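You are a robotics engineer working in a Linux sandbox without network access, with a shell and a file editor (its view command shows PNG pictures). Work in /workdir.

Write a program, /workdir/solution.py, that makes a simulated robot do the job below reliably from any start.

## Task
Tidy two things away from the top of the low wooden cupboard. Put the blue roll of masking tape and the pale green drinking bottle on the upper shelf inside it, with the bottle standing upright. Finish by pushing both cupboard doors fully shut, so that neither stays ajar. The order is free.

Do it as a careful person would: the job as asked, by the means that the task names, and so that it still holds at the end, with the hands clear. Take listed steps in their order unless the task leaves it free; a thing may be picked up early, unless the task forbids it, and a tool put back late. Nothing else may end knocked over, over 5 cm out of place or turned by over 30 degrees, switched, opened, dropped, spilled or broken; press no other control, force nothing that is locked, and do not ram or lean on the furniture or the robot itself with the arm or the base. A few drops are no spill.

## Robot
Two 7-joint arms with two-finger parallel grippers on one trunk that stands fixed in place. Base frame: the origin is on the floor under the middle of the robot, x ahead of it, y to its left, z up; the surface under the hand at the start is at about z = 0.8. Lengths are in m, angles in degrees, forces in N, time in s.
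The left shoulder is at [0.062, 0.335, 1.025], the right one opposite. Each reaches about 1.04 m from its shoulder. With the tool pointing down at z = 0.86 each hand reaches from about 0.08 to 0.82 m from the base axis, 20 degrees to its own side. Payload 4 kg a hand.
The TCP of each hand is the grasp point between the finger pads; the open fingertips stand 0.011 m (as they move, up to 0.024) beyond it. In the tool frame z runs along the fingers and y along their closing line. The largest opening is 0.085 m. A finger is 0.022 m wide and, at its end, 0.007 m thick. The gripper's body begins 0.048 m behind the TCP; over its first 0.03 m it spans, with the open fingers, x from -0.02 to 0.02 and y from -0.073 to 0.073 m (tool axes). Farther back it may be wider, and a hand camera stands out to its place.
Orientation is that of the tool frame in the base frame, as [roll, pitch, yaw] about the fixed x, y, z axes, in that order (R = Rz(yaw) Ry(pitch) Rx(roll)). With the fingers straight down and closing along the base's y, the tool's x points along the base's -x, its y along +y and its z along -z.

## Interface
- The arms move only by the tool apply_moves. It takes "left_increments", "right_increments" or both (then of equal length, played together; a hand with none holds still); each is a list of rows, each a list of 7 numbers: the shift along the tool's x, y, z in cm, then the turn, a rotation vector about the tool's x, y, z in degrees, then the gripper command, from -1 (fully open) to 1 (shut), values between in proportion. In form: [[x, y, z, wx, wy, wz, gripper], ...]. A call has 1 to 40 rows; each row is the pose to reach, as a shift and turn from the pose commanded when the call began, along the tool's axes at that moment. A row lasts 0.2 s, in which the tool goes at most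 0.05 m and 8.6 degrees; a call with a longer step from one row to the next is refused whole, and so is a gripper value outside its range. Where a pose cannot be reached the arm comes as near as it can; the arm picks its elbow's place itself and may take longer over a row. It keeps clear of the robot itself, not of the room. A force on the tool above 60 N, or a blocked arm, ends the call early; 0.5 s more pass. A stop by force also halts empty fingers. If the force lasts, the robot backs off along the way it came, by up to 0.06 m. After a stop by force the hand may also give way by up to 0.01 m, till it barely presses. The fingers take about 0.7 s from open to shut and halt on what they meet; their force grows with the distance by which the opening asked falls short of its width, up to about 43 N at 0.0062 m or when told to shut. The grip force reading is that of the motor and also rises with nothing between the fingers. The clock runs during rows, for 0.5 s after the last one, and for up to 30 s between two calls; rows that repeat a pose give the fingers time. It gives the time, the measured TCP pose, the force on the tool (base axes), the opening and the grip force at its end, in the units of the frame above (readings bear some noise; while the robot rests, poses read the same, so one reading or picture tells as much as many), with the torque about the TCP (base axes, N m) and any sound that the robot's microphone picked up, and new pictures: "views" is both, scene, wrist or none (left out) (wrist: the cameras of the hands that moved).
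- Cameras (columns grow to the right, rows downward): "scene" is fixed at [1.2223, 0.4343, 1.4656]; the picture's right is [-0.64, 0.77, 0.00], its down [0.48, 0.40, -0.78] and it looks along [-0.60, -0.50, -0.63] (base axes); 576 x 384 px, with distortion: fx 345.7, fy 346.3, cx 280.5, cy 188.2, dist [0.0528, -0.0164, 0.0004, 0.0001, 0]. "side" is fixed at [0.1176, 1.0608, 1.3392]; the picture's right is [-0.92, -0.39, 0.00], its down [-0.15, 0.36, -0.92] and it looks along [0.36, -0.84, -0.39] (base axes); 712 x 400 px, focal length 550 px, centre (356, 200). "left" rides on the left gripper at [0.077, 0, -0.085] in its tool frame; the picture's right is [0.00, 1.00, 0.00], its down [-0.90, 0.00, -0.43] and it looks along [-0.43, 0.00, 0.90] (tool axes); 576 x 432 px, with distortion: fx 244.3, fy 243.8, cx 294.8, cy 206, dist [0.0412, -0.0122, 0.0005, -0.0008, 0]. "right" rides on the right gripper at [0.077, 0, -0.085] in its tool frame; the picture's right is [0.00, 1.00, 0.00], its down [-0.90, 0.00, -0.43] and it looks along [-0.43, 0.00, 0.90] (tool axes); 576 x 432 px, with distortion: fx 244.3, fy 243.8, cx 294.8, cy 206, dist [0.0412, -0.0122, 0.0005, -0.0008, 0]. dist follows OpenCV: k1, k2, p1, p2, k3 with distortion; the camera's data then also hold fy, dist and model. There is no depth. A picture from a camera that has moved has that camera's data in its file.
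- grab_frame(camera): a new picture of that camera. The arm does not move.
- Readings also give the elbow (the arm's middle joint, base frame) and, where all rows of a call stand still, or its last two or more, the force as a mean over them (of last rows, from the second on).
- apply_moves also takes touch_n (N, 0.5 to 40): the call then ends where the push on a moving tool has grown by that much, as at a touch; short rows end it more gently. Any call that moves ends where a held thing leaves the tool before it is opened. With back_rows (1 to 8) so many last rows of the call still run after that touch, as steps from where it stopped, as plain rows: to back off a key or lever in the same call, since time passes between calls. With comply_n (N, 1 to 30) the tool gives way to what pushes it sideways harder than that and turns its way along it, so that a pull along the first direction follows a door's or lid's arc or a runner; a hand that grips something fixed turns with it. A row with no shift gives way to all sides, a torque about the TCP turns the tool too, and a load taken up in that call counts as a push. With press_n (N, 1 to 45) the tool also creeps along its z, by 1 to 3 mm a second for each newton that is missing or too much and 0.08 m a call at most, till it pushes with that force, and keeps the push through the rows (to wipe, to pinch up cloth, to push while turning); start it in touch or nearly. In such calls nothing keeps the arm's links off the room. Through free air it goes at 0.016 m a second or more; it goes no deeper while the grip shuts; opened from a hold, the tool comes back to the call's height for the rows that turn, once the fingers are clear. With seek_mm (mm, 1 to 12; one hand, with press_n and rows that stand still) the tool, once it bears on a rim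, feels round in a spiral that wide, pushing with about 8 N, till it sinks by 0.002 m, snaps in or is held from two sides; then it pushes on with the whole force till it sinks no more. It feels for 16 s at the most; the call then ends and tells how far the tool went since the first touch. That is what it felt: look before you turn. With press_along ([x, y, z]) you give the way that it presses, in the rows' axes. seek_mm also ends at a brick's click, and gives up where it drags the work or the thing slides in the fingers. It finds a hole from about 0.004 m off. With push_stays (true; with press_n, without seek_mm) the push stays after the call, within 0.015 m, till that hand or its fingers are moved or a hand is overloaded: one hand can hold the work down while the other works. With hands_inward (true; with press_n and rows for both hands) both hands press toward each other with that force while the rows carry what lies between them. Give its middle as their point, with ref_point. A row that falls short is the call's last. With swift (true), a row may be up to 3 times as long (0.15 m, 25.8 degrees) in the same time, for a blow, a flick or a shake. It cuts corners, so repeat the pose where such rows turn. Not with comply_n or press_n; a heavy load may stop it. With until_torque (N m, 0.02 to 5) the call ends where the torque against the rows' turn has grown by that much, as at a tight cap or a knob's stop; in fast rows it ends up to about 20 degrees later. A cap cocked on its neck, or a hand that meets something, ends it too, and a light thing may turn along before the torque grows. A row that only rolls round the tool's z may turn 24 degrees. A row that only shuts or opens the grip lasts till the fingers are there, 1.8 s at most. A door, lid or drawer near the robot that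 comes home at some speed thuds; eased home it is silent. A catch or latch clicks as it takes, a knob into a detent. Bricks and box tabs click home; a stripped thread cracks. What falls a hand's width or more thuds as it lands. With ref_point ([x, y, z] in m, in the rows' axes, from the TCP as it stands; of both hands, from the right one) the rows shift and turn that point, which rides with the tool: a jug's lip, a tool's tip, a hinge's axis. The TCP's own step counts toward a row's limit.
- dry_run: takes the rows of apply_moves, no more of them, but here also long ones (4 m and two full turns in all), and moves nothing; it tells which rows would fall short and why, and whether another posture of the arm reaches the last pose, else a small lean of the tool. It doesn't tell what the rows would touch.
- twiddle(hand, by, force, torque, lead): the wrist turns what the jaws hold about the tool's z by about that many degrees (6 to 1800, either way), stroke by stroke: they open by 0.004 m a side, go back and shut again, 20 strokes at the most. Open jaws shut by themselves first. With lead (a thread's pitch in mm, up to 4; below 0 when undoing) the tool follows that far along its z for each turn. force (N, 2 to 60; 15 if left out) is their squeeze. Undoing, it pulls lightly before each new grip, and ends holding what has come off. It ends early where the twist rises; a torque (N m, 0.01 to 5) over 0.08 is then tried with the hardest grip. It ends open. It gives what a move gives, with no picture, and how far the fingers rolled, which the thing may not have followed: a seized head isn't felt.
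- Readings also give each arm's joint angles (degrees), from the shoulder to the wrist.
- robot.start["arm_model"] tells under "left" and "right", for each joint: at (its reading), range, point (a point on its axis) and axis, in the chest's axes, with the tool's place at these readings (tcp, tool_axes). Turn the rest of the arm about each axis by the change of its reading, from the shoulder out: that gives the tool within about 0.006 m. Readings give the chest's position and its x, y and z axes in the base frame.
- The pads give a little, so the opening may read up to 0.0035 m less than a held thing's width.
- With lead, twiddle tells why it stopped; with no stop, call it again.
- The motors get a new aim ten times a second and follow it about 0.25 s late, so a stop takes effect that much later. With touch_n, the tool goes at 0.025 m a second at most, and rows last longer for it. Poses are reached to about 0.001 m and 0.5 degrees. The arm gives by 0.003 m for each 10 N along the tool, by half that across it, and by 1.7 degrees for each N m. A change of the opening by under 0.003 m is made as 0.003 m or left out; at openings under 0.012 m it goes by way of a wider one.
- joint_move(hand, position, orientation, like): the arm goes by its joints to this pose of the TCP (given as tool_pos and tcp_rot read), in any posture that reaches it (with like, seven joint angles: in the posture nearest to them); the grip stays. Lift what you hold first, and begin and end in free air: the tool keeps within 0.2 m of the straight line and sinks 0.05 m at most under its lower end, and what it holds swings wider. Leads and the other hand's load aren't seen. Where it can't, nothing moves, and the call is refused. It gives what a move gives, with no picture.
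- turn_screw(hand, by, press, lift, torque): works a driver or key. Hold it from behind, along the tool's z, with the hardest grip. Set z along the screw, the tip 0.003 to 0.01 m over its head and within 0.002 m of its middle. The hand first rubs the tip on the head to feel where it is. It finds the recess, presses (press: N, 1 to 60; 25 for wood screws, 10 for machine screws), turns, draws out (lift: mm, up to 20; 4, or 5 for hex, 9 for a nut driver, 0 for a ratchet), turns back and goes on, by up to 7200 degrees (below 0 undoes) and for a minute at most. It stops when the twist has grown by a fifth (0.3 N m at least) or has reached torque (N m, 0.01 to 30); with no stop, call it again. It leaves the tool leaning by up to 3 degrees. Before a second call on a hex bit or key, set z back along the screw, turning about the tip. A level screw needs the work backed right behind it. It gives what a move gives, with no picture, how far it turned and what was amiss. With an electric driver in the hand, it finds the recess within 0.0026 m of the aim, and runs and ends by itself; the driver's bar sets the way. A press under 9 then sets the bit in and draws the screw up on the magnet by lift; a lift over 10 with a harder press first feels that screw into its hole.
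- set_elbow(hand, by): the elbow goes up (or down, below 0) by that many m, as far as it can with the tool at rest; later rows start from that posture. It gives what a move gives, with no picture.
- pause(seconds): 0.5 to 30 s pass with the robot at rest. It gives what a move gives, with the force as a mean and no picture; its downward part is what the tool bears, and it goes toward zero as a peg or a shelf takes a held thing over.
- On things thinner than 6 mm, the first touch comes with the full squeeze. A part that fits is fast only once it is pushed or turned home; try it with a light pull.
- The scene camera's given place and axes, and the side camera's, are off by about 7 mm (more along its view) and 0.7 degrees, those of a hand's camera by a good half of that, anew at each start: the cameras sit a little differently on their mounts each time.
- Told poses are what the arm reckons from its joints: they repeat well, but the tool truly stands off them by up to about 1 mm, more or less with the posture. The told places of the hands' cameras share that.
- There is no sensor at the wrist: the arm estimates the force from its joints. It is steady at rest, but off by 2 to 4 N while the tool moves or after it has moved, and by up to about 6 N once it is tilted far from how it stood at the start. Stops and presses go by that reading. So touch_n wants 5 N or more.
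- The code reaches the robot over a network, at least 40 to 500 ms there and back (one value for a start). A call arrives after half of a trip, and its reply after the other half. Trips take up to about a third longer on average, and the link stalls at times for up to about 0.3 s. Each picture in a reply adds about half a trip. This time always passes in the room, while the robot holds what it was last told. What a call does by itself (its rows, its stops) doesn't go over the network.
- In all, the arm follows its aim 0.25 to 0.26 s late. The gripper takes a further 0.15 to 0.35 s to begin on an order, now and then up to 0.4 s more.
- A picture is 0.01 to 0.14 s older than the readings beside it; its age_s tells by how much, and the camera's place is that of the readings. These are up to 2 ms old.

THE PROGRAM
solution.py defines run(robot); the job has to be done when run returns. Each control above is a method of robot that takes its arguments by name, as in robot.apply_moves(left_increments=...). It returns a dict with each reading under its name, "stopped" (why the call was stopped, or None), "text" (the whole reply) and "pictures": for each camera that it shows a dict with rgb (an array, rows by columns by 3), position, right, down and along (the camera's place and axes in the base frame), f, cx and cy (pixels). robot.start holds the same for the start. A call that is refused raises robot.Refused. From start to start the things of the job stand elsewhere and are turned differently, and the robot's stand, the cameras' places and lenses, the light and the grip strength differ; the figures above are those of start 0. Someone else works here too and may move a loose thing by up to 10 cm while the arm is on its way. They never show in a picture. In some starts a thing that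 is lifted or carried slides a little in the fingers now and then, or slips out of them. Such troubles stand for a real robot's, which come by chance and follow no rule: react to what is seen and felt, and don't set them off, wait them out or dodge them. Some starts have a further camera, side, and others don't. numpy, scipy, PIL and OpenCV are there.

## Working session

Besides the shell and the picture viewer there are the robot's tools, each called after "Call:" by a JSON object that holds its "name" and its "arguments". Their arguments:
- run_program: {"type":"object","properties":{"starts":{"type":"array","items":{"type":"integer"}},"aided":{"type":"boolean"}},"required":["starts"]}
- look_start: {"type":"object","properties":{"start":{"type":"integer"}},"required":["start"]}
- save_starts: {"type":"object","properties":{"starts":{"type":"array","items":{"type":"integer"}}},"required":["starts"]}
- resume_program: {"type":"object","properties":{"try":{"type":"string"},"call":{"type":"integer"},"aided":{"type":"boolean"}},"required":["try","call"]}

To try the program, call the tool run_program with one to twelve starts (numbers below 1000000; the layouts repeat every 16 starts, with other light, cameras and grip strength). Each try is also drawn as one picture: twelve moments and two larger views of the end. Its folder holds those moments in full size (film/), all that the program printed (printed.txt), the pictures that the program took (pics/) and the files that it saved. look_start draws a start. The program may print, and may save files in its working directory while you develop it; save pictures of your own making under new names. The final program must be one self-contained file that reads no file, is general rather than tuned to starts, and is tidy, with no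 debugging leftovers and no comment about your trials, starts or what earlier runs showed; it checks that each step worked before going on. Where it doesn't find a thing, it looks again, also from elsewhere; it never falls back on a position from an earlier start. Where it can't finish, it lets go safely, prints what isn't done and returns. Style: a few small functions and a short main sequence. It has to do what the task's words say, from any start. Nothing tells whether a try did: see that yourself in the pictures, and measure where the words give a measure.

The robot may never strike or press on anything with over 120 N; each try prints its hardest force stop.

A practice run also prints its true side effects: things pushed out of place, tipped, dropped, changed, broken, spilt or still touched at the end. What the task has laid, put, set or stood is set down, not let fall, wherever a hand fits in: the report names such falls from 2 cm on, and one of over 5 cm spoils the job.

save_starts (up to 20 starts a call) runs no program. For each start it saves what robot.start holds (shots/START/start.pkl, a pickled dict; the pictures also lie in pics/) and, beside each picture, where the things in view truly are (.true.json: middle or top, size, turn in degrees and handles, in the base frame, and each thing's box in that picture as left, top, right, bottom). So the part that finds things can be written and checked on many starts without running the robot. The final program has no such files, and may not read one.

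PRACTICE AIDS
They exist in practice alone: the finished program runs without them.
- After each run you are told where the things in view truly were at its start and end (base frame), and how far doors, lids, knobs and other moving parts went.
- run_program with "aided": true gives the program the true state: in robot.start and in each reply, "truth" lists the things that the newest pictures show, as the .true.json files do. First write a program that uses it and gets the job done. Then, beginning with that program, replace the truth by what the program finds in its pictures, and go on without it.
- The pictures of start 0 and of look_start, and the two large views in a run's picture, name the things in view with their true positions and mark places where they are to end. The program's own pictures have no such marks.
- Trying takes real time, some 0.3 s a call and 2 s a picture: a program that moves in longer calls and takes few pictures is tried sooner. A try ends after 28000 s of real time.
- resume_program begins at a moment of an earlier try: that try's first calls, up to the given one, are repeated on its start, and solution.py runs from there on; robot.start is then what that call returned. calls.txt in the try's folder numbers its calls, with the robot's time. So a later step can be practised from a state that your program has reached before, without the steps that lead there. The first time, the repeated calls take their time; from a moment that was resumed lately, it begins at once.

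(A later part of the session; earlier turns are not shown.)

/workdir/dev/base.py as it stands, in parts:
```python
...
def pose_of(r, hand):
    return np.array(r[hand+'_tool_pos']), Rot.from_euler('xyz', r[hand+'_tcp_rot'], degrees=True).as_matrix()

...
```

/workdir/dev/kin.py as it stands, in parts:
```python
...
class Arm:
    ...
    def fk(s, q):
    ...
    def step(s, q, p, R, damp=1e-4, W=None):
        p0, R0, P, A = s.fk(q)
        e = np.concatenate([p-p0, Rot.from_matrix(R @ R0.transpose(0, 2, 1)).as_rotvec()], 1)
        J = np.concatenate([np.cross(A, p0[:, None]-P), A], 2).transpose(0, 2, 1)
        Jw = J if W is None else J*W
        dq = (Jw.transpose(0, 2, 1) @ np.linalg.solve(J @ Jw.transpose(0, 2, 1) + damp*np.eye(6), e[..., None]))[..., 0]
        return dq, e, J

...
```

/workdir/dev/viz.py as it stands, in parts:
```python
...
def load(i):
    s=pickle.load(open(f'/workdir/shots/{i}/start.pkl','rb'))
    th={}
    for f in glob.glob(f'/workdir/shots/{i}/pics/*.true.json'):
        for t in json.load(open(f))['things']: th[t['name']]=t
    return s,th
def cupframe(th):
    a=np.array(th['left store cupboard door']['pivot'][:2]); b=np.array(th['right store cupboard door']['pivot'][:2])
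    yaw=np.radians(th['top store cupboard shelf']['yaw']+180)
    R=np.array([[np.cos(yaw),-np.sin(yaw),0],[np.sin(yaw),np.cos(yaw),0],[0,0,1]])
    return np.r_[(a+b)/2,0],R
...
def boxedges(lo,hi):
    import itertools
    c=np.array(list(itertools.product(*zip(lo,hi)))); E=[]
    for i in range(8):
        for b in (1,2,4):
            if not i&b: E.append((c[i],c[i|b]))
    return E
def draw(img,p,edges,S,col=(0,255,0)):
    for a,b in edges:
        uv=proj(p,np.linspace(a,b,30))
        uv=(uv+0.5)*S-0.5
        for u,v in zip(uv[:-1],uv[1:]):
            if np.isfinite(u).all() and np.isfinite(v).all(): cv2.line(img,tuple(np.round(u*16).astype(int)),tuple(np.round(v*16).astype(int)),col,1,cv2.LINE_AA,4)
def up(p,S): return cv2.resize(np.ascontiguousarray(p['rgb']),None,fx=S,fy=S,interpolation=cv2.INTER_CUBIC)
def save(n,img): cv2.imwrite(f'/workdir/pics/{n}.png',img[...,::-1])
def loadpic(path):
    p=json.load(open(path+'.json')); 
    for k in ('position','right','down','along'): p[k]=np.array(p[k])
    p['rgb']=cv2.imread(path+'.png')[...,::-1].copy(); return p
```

Call:
{"name": "run_program", "arguments": {"starts": [2], "aided": true}}

```text
start 2: the program ran to its end; ended at 36 s after 12 calls; force stops 0; side effects: none; picture: runs/006_start2/film.png
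truly, at the start (base frame, m): masking tape middle [0.427, -0.429, 0.812], turned -154.0 degrees; top store cupboard shelf top [0.7, -0.495, 0.449], turned 180.0 degrees; green drinking bottle middle [0.601, -0.479, 0.899], turned 15.0 degrees; left store cupboard door middle [0.991, -0.11, 0.441], turned to 60.0 degrees (shut 0.0, open 108.0); right store cupboard door middle [0.409, -0.11, 0.441], turned to 60.0 degrees (shut 0.0, open 108.0); bottle cap middle [0.601, -0.479, 0.99], turned 15.0 degrees
truly, at the end (base frame, m): masking tape middle [0.427, -0.429, 0.812], turned -154.0 degrees; top store cupboard shelf top [0.7, -0.495, 0.449], turned 180.0 degrees; green drinking bottle middle [0.601, -0.479, 0.899], turned 15.0 degrees; left store cupboard door middle [0.991, -0.11, 0.441], turned to 60.0 degrees (shut 0.0, open 108.0); right store cupboard door middle [0.409, -0.11, 0.441], turned to 60.0 degrees (shut 0.0, open 108.0); bottle cap middle [0.601, -0.479, 0.99], turned 15.0 degrees; tumbler middle [0.62, 0.58, 0.796], turned -90.0 degrees; yellow parts dish middle [0.36, 0.66, 0.769], turned -90.0 degrees
truly, parts that move: left store cupboard door turns from 0 (shut) to 108 (open) degrees: 60 at the start, 60 to 60 on the way, 60 at the end; right store cupboard door turns from 0 (shut) to 108 (open) degrees: 60 at the start, 60 to 60 on the way, 60 at the end
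[0.44325 0.3246  0.83   ] [ 0.2965 -0.9166 -0.2683]
left 11 3.1 [0.4431, 0.3246, 1.1] [-179.9, 0.1, 179.9] [-16.2, 10.7, -20.8, 85.4, 3.7, 84.5, 175.5] [0.1312, 0.3569, 1.4389] None
jm left 10.7 [0.4436, 0.3243, 1.0997] [-180.0, 0.0, -72.3] [-50.3, 26.9, -80.3, 84.4, 26.6, 90.6, 43.8] [0.17, 0.479, 1.403] None
left 9 14.0 [0.4439, 0.3253, 0.8304] [-179.9, 0.0, -71.9] [-37.8, 43.5, -58.5, 114.5, 49.1, 51.1, 23.9] [0.2809, 0.5119, 1.3341] None
left 15 18.9 [0.4425, 0.3243, 0.8301] [179.7, 0.2, 18.0] [-25.1, 33.8, -35.9, 115.1, 29.6, 40.5, -47.4] [0.267, 0.434, 1.3759] None
left 15 23.2 [0.4432, 0.3245, 0.8291] [180.0, -0.1, 108.0] [-7.2, 29.1, -10.7, 115.7, 9.1, 36.0, -117.6] [0.2621, 0.3609, 1.3931] None
left 16 27.7 [0.4431, 0.3243, 0.8304] [-179.8, 0.0, 17.7] [-24.6, 33.8, -35.9, 114.9, 30.4, 40.8, -48.1] [0.2669, 0.4319, 1.3761] None
left 15 31.7 [0.4433, 0.3252, 0.83] [-179.8, -0.1, -71.9] [-38.1, 43.8, -59.0, 114.8, 49.7, 51.1, 23.3] [0.281, 0.514, 1.3321] None
left 16 35.6 [0.4432, 0.3247, 0.8296] [-179.8, 0.0, -162.2] [-44.1, 57.0, -77.0, 114.5, 63.0, 66.4, 101.4] [0.3038, 0.5812, 1.259] None
```

```bash
cd /workdir; cat > dev/t4.py <<'EOF'
import sys; sys.path.insert(0,'dev')
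from viz import *; from base import *
log=pickle.load(open('runs/006_start2/log.pkl','rb'))
fs=sorted(glob.glob('runs/006_start2/pics/*side.png'))[1:]
idx=[1,2,3,6]
outs=[]
for f,i in zip(fs,idx):
    p=loadpic(f[:-4]); t,R=pose_of(log[i][3],'left')
    img=up(p,3)
    # grid in the tool plane facing the camera
    a=0 if abs(R[:,0]@p['along'])<0.5 else 1
    E=[]
    for z in np.arange(-0.22,0.03,0.02): E.append((t+R[:,2]*z-R[:,a]*0.1,t+R[:,2]*z+R[:,a]*0.1))
    for x in np.arange(-0.1,0.101,0.02): E.append((t+R[:,2]*0.02+R[:,a]*x,t-R[:,2]*0.22+R[:,a]*x))
    g=img.copy(); draw(g,p,E,3,(0,255,0)); img=cv2.addWeighted(img,1.3,g,0.3,0)
    draw(img,p,[(t,t+R[:,0]*0.02)],3,(255,0,0)); draw(img,p,[(t,t+R[:,1]*0.02)],3,(0,0,255))
    outs.append(img[:1000,700:1440])
save('a',np.hstack(outs[:2])); save('b',np.hstack(outs[2:]))
EOF
python3 dev/t4.py
```

```text
(no output)
```

View /workdir/pics/a.png

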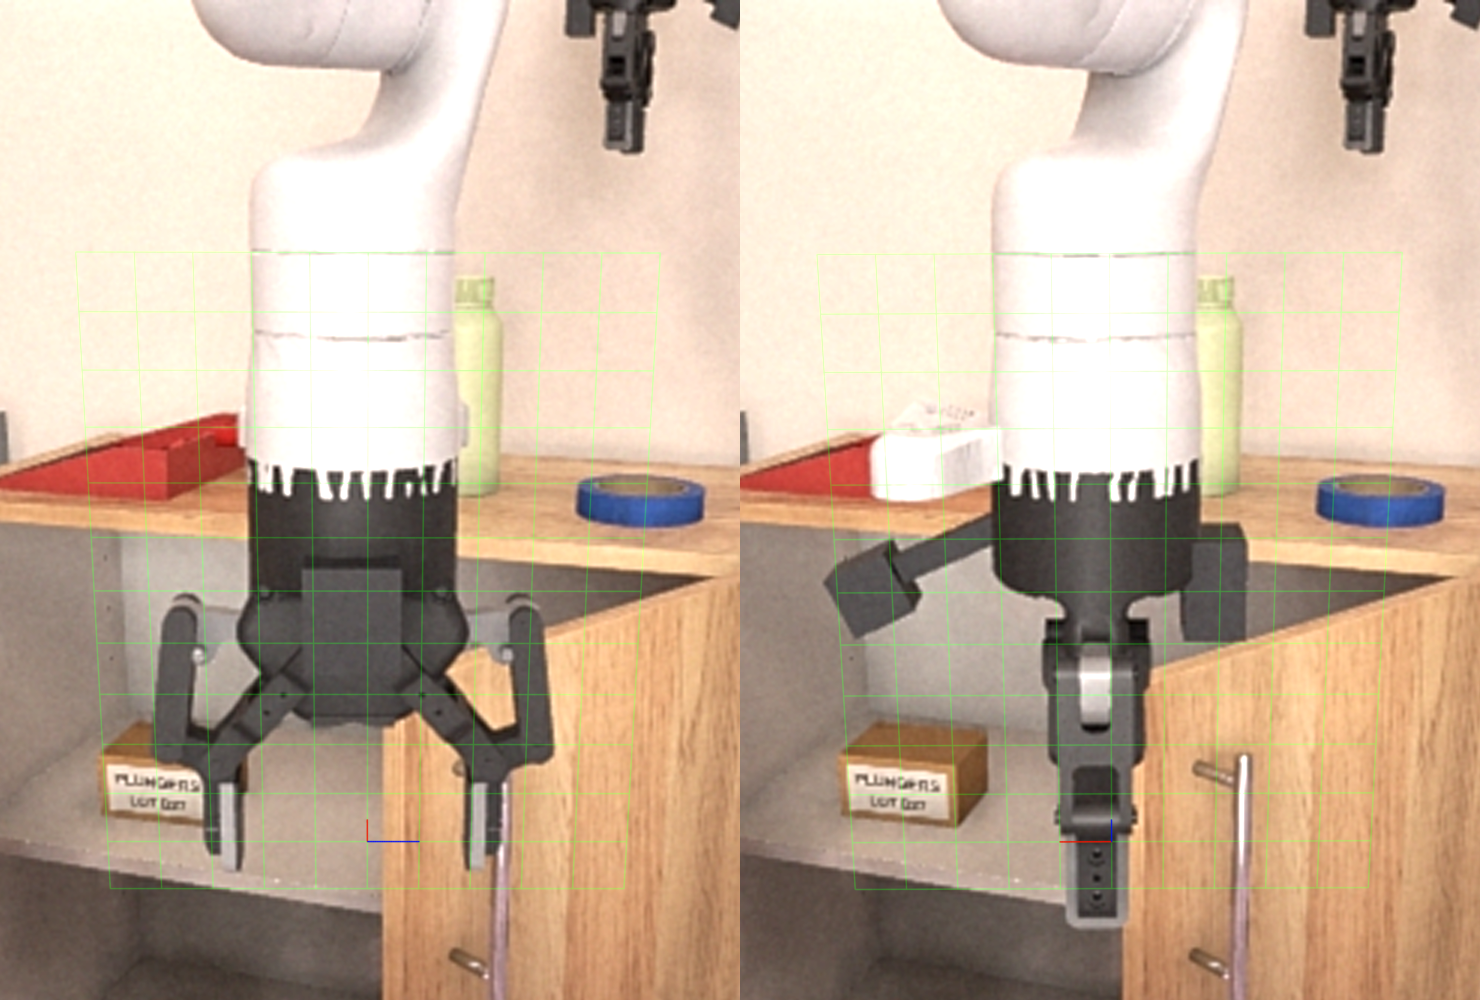

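View /workdir/pics/b.png

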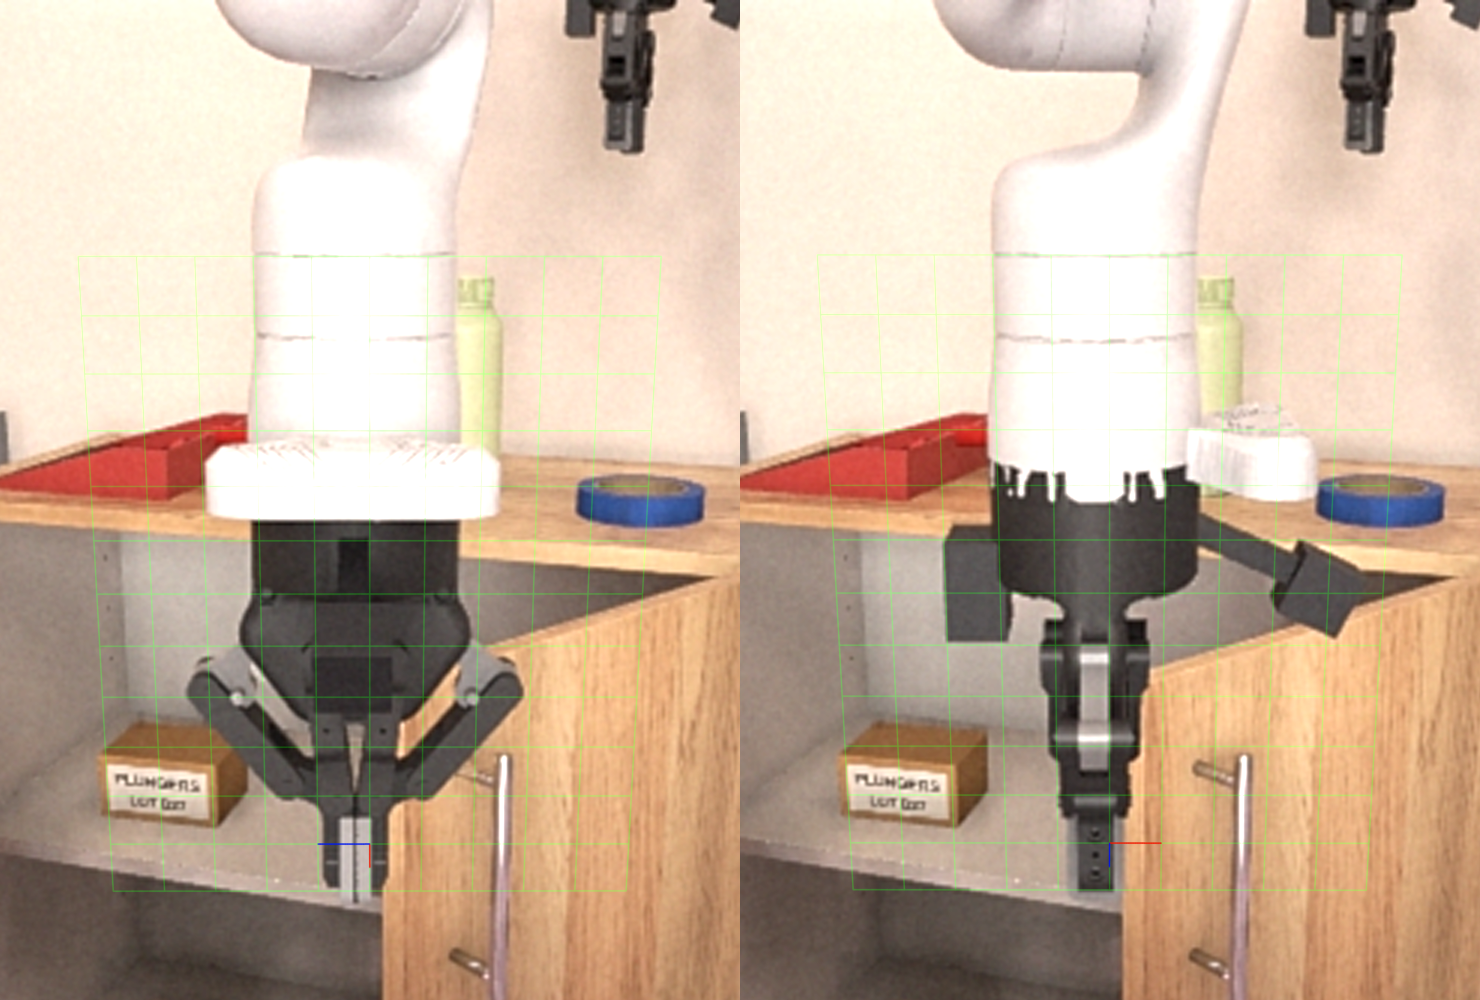

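```bash
cd /workdir; cat > dev/t5.py <<'EOF'
import sys; sys.path.insert(0,'dev')
from viz import *; from base import *
np.set_printoptions(precision=3, suppress=True)
def room(O,C,ang=(60,60)):
    E=[]
    E+=boxedges((-0.4,-0.419,0.782),(0.4,-0.019,0.8))
    E+=boxedges((-0.378,-0.399,0.431),(0.378,-0.035,0.449))
    for s,a in zip((-1,1),ang):
        a=np.radians(a); u=np.array([-s*np.cos(a),np.sin(a),0]); n=np.array([s*np.sin(a),np.cos(a),0])
        M=np.column_stack([u,n,[0,0,1]])
        E+=[(M@a_+[s*0.3985,0,0],M@b_+[s*0.3985,0,0]) for a_,b_ in boxedges((0,-0.018,0.083),(0.397,0,0.798))]
    E+=boxedges((0.15,-0.27,0.449),(0.27,-0.17,0.519))+boxedges((-0.27,-0.27,0.449),(-0.15,-0.17,0.519))
    E+=boxedges((-0.6,0.72,0.72),(0.4,1.4,0.75))
    E+=boxedges((0.55,-0.42,0),(1.0,0.1,0.82))
    E+=[(np.array([-2,-0.44,0]),np.array([2,-0.44,0]))]
    return [(O+C@a,O+C@b) for a,b in E]+boxedges((-0.12,-0.48,0.68),(0.15,0.48,0.74))
if __name__=='__main__':
    s,th=load(1); O,C=cupframe(th)
    outs=[]
    for f in ['003_left','004_left','005_left','006_left']:
        p=loadpic('runs/003_start1/pics/'+f); img=up(p,2); draw(img,p,room(O,C),2); outs.append(img)
    save('a',np.vstack([np.hstack(outs[:2]),np.hstack(outs[2:])]))
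    outs=[]
    for i in (4,9,10,5):
        s,th=load(i); O,C=cupframe(th); p=s['pictures']['scene']; img=up(p,2); draw(img,p,room(O,C),2); outs.append(img)
    save('b',np.vstack([np.hstack(outs[:2]),np.hstack(outs[2:])]))
EOF
python3 dev/t5.py
```

```text
(no output)
```

View /workdir/pics/a.png

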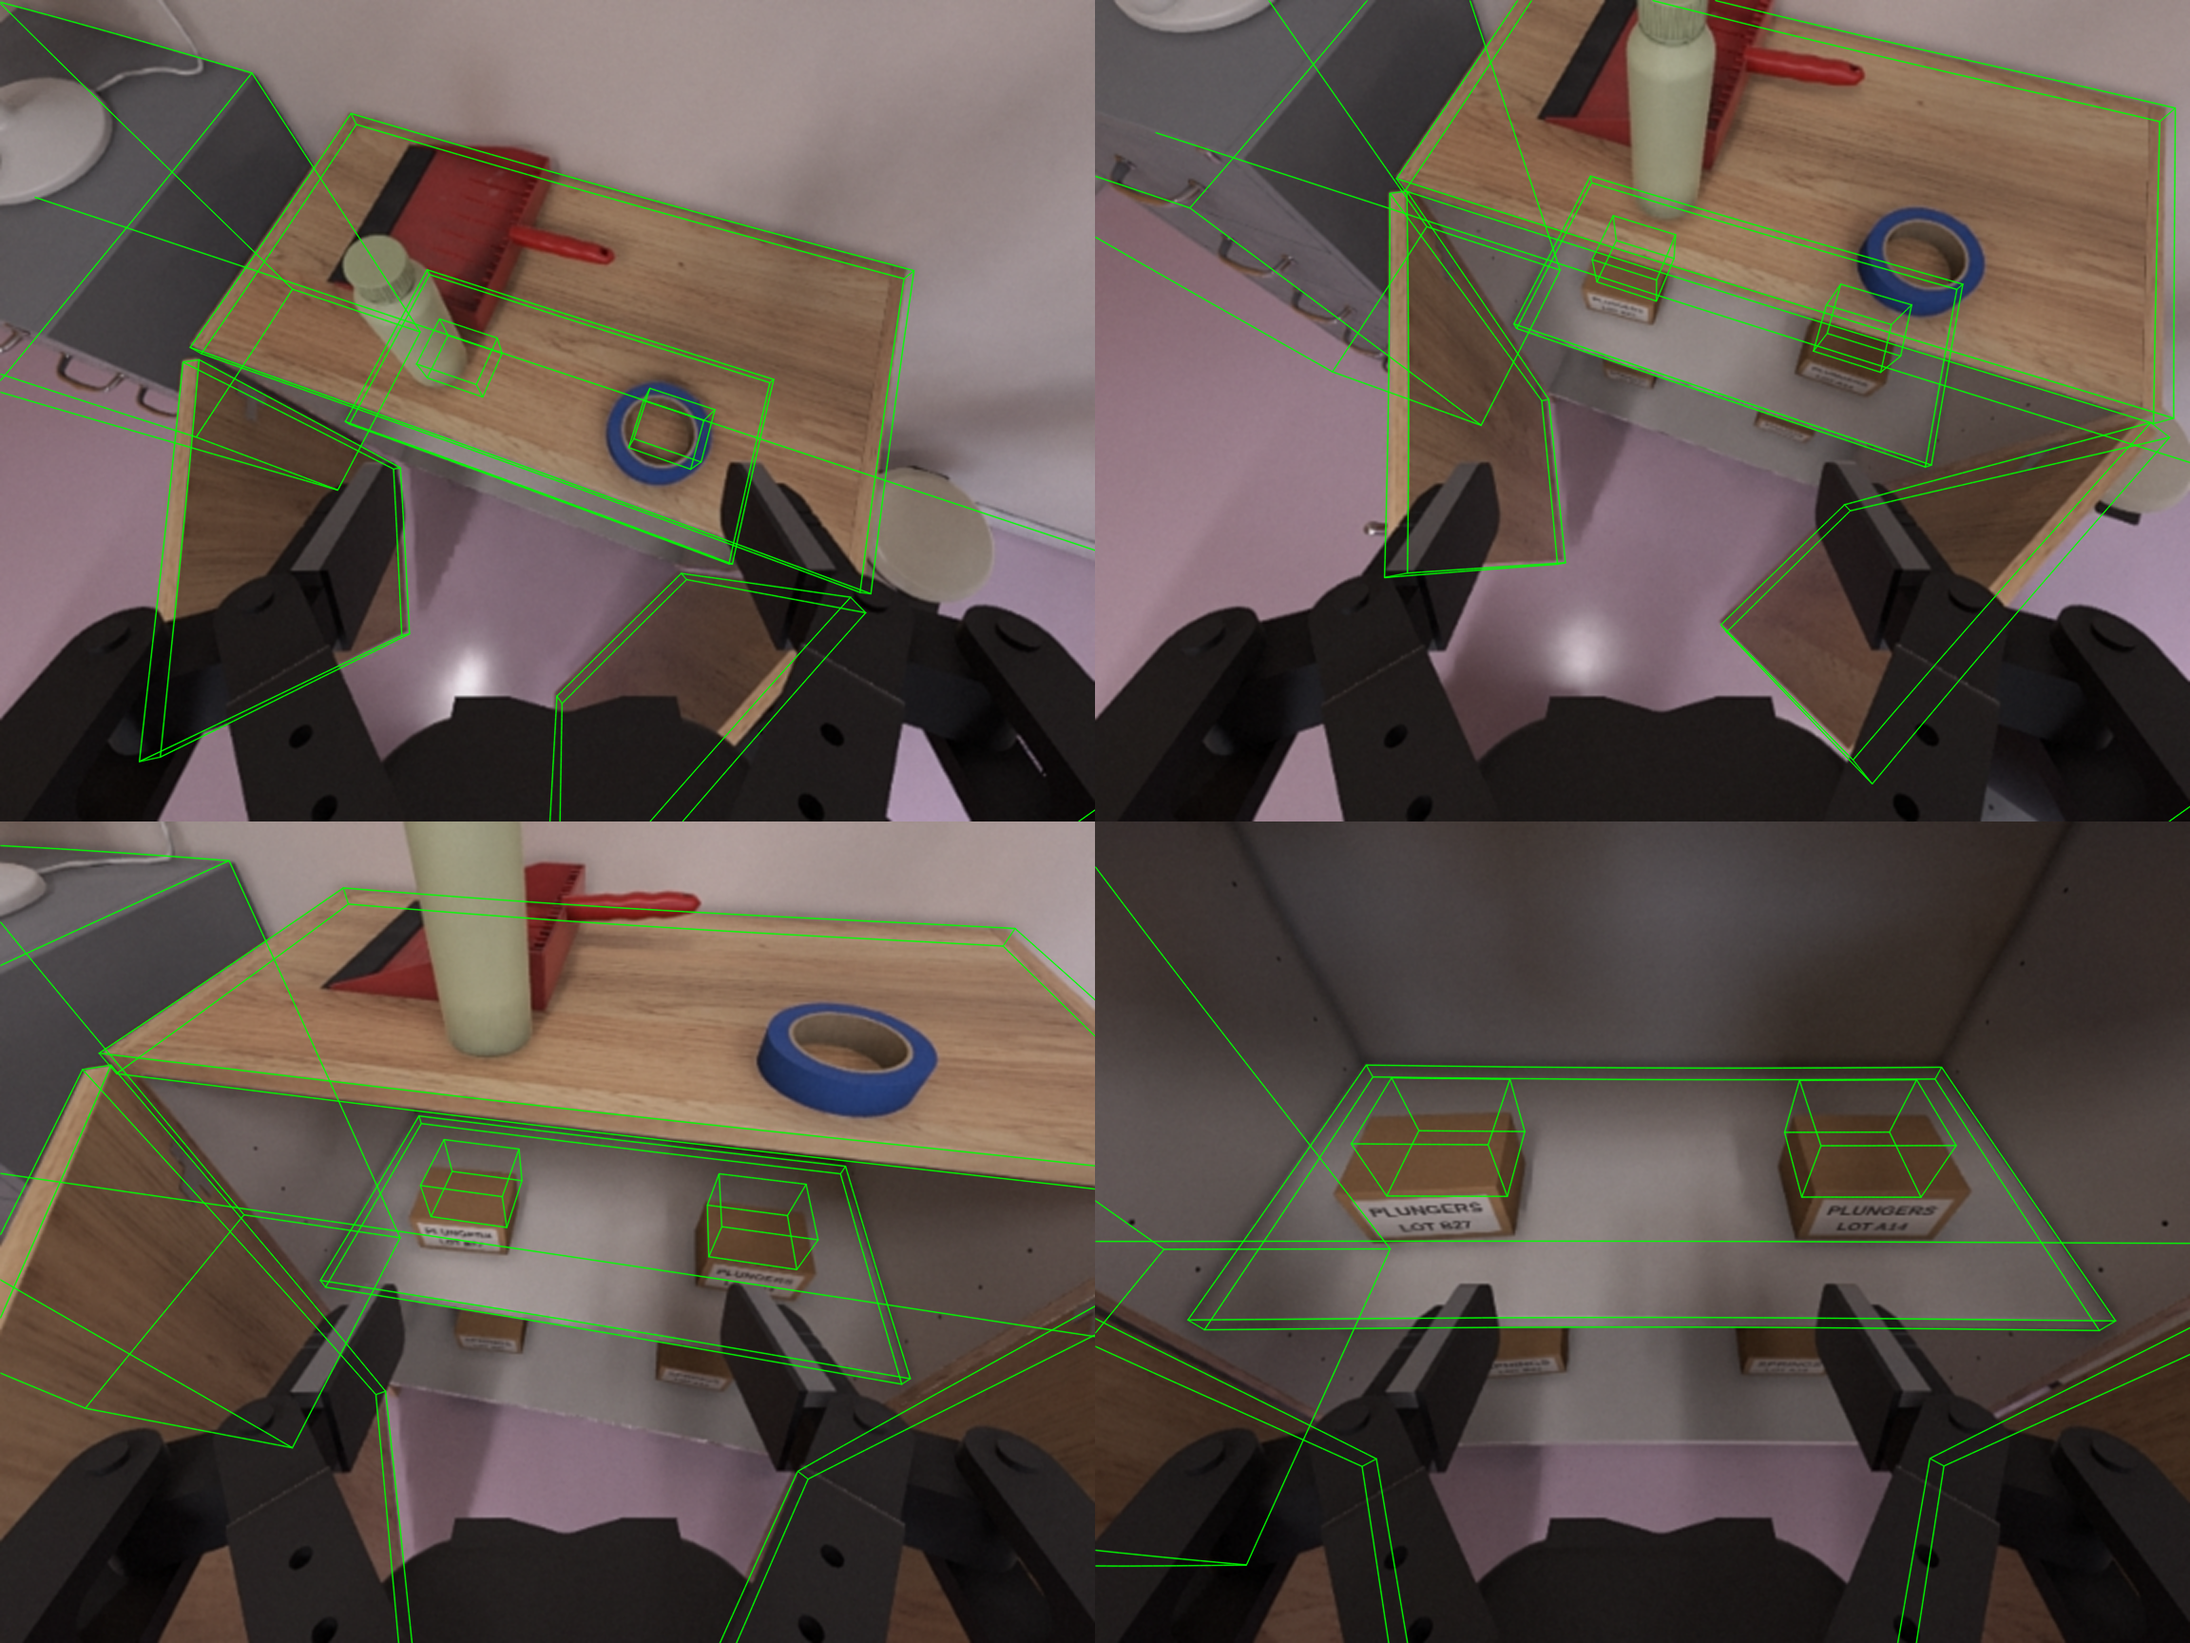

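View /workdir/pics/b.png

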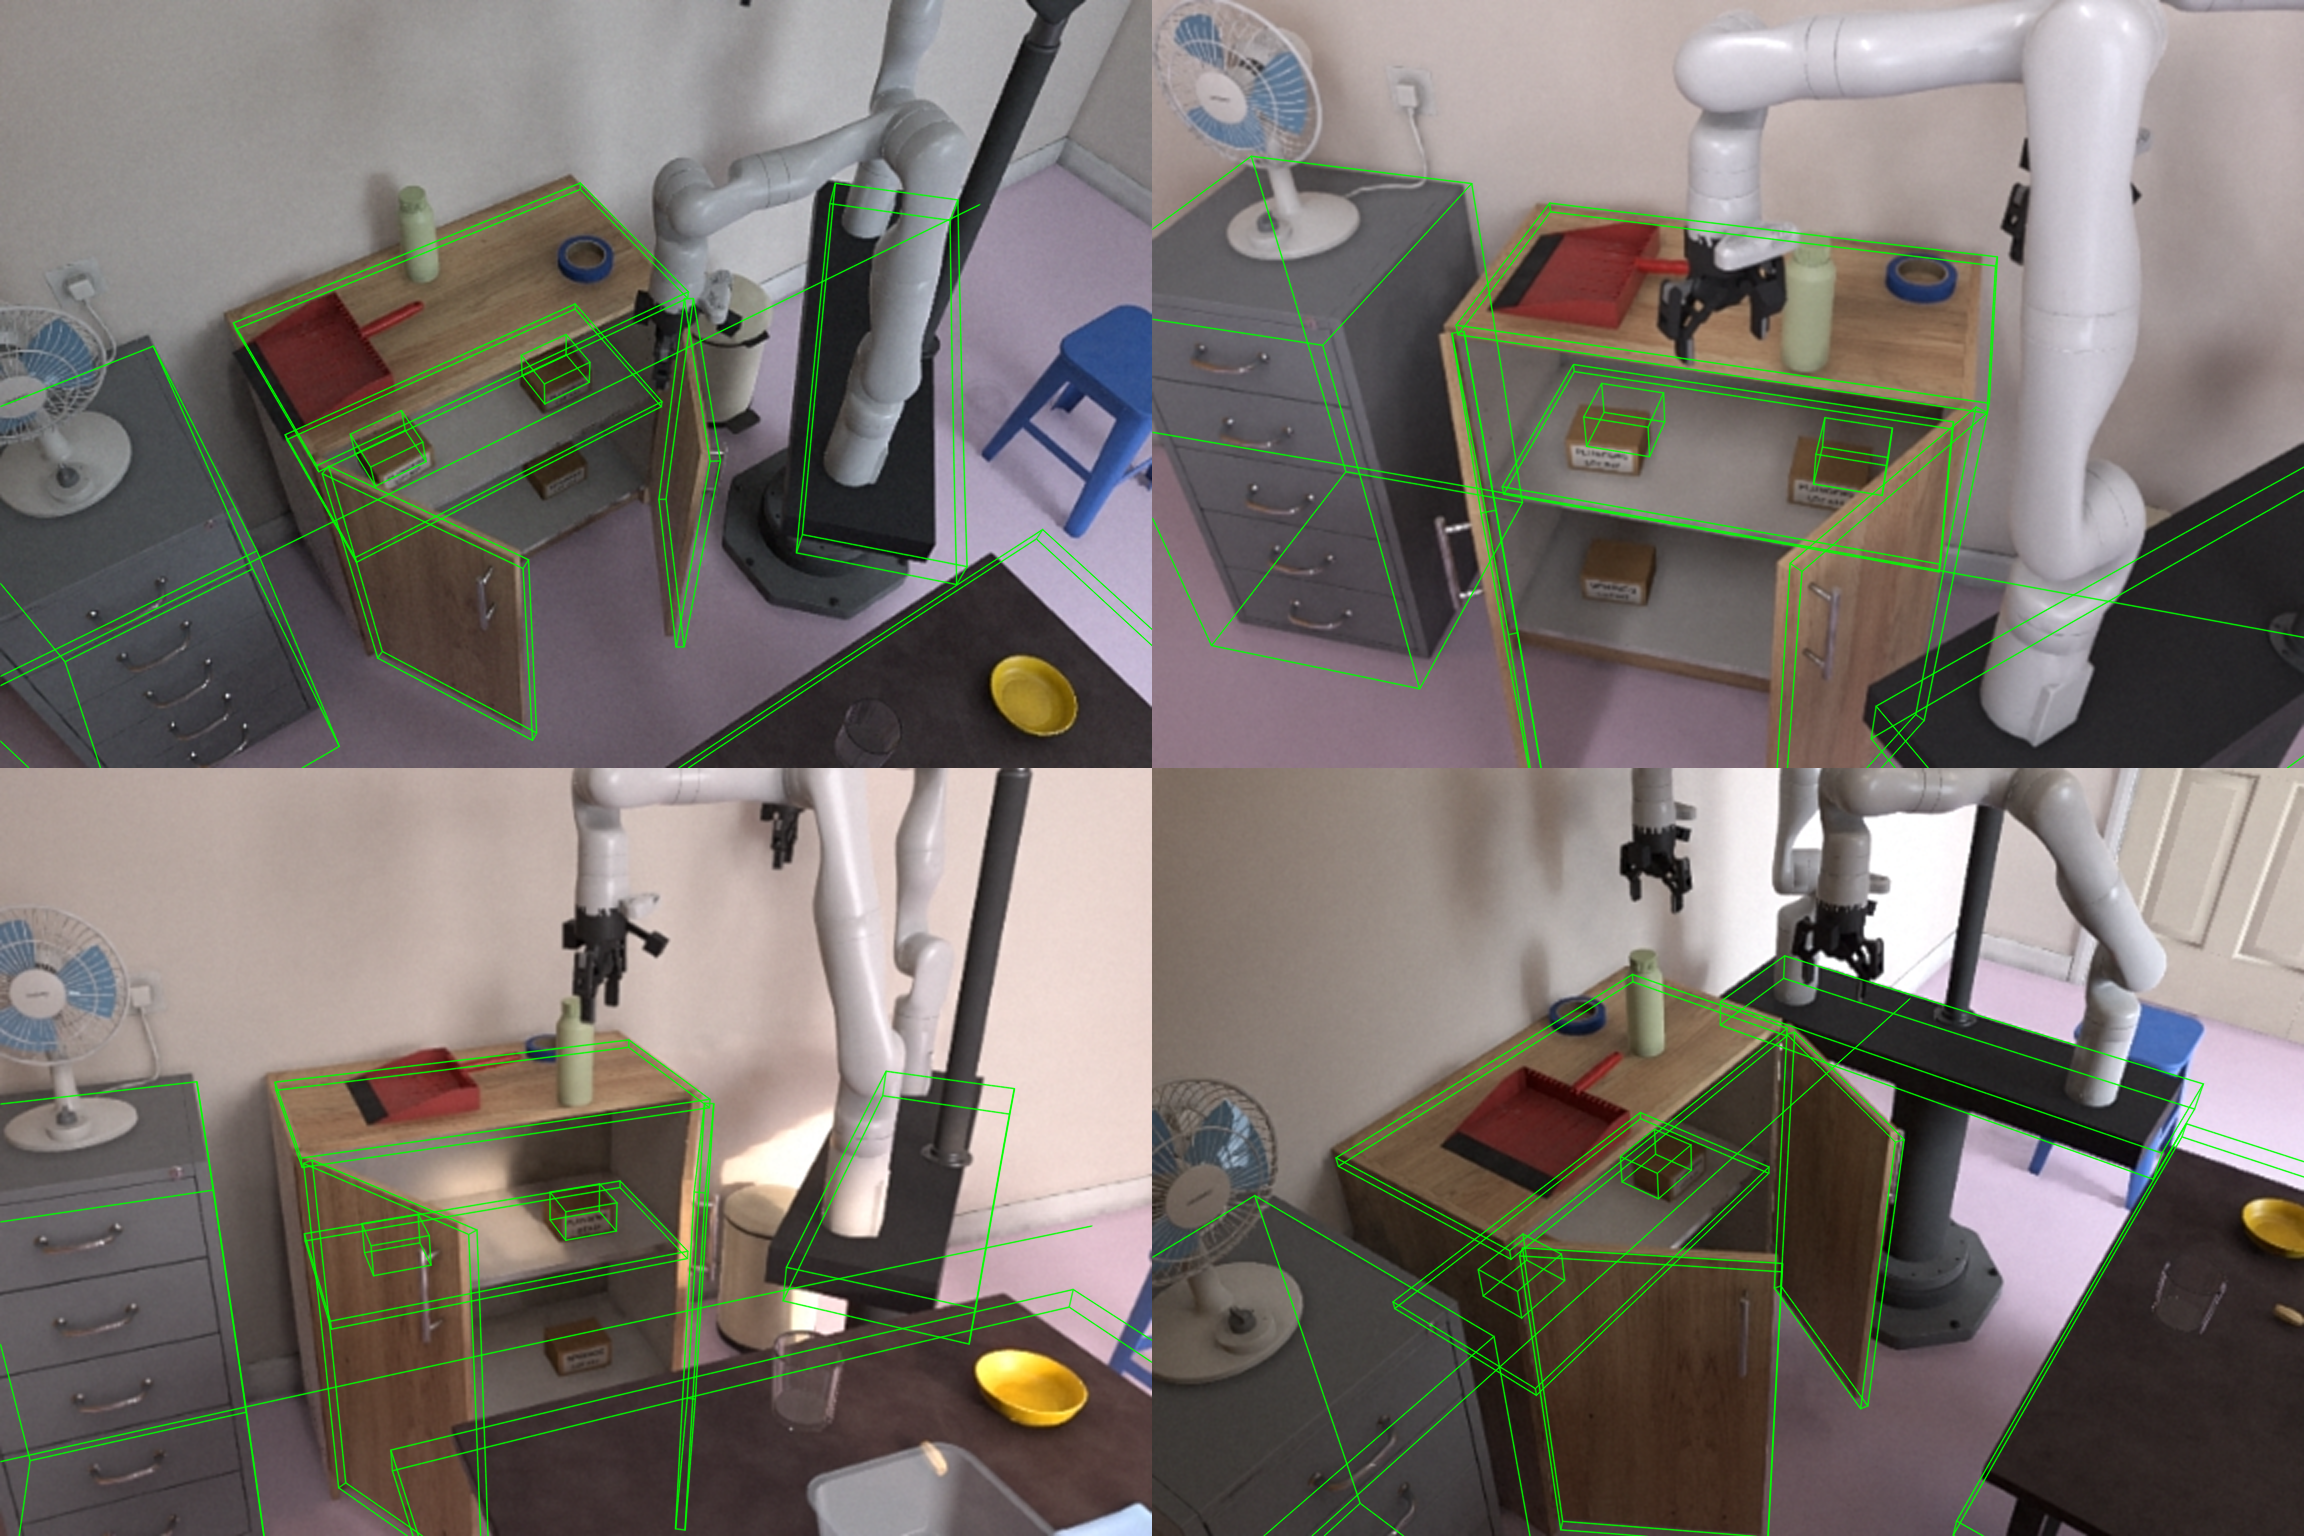

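```bash
cd /workdir; cat > dev/t6.py <<'EOF'
import sys; sys.path.insert(0,'dev')
from kin import *; from viz import *; from base import *
np.set_printoptions(precision=3, suppress=True)
st=pickle.load(open('shots/1/start.pkl','rb'))
arm=Arm(st,'right')
q=np.radians(np.linspace([18.6,14.9,15.1,113.2,45.6,-27.7,-62.8],[11,32,0,125,56,-92,-19],7))
print(arm.fk(q)[0])
np.set_printoptions(precision=1, suppress=True)
def check(arm,qs):
    for a,b in zip(qs[:-1],qs[1:]):
        q0=np.radians(a); q1=np.radians(b)
        pa,Ra,_,_=arm.fk(q0); pb,Rb,P,_=arm.fk(q1)
        w=Rot.from_matrix(Ra[0].T@Rb[0]).as_rotvec()
        q=q0[None].copy()
        for k in range(1,41):
            for it in range(2):
                dq,e,J=arm.step(q,pa+(pb-pa)*k/40,Ra@Rot.from_rotvec(w*k/40).as_matrix()); q+=dq
        print(np.degrees(q1), np.degrees(q[0]-q1), (arm.fk(q)[2][0,3]-P[0,3])*1000)
check(Arm(st,'left'),[[-11.6, 7.2, -15.2, 87.4, -19.4, 44.6, 31.3],[-38.9, 9.1, -4.5, 104.0, -49.3, 52.5, 85.7],[-51.4, 45.2, -17.9, 120.2, -96.4, 49.7, 164.4],[-38.2, 75.6, -16.0, 98.3, -97.2, 48.5, 174.9],[-27.4, 88.0, -18.3, 81.5, -102.6, 44.9, 173.5],[-37.6, 73.9, -5.9, 101.3, -96.9, 58.7, 175.6],[-41.2, 23.1, -3.8, 113.6, -82.0, 59.1, 130.8],[29.1, 19.5, 20.2, 65.2, -4.8, 86.1, -10.9]])
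print()
log=pickle.load(open('runs/006_start2/log.pkl','rb'))
check(Arm(st,'left'),[l[3]['left_joint angles'] for l in log[1:]])
# bottle profile and boxes
s,th=load(1); O,C=cupframe(th)
np.set_printoptions(precision=3, suppress=True)
p=loadpic('runs/003_start1/pics/006_left')
k=2304/2212/2
print((onz(p,np.array([[1378,1253],[1533,1247],[1812,1250],[1962,1250]])*k-[576,432],0.449)-O)@C)
print((onz(p,np.array([[1348,1205],[1532,1203],[1527,1123],[1380,1125],[1811,1205],[1990,1204],[1953,1127],[1813,1127]])*k-[576,432],0.519)-O)@C)
p=loadpic('runs/006_start2/pics/000_side'); save('a',np.hstack([up(p,6)[450:1100,2150:2900],up(p,6)[1400:2050,2100:2600]]))
EOF
python3 dev/t6.py
```

```text
[[ 0.686 -0.173  1.145]
 [ 0.669 -0.122  1.135]
 [ 0.645 -0.076  1.13 ]
 [ 0.613 -0.037  1.131]
 [ 0.577 -0.007  1.137]
 [ 0.539  0.011  1.15 ]
 [ 0.502  0.018  1.17 ]]
[-38.9   9.1  -4.5 104.  -49.3  52.5  85.7] [-0.4  0.  -0.5 -0.   0.1 -0.1 -0.1] [-0.3  0.4 -0. ]
[-51.4  45.2 -17.9 120.2 -96.4  49.7 164.4] [ 3.3 -0.8  4.7  0.1 -0.6  3.3 -0.5] [ 10.9 -13.8   3.7]
[-38.2  75.6 -16.   98.3 -97.2  48.5 174.9] [-0.3  0.1 -0.4 -0.   0.2 -0.3  0.1] [-1.   1.5 -0.6]
[ -27.4   88.   -18.3   81.5 -102.6   44.9  173.5] [-0.3  0.1 -0.5 -0.   0.3 -0.4  0.1] [-1.   1.9 -0.8]
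[-37.6  73.9  -5.9 101.3 -96.9  58.7 175.6] [-5.   1.  -7.  -0.2  3.3 -6.5  0.8] [-21.6  27.7  -6.4]
[-41.2  23.1  -3.8 113.6 -82.   59.1 130.8] [-0.9  0.1 -1.1 -0.   0.2 -0.4 -0.1] [-1.5  2.  -0.1]
[ 29.1  19.5  20.2  65.2  -4.8  86.1 -10.9] [-15.6   0.  -24.9  -0.7   9.5  -0.   -7. ] [10.1 36.9  0.9]

[-25.1  33.8 -35.9 115.1  29.6  40.5 -47.4] [ 0.2 -0.1  0.4  0.  -0.3 -0.1  0.3] [-0.1 -1.2  0.4]
[  -7.2   29.1  -10.7  115.7    9.1   36.  -117.6] [ 0.2 -0.   0.3  0.  -0.3 -0.   0.3] [-0.  -0.8  0.1]
[-24.6  33.8 -35.9 114.9  30.4  40.8 -48.1] [ 0.1 -0.   0.1  0.  -0.1 -0.   0.1] [-0.  -0.4  0.1]
[-38.1  43.8 -59.  114.8  49.7  51.1  23.3] [-0.  0. -0. -0.  0.  0. -0.] [ 0.   0.1 -0.1]
[-44.1  57.  -77.  114.5  63.   66.4 101.4] [-0.   0.2 -0.2 -0.   0.1  0.2 -0.1] [ 0.3  0.6 -0.9]
[[ 0.269 -0.113  0.449]
 [ 0.129 -0.12   0.449]
 [-0.133 -0.117  0.449]
 [-0.272 -0.118  0.449]]
[[ 0.258 -0.11   0.519]
 [ 0.113 -0.113  0.519]
 [ 0.137 -0.215  0.519]
 [ 0.271 -0.21   0.519]
 [-0.115 -0.111  0.519]
 [-0.259 -0.112  0.519]
 [-0.266 -0.21   0.519]
 [-0.135 -0.21   0.519]]
```

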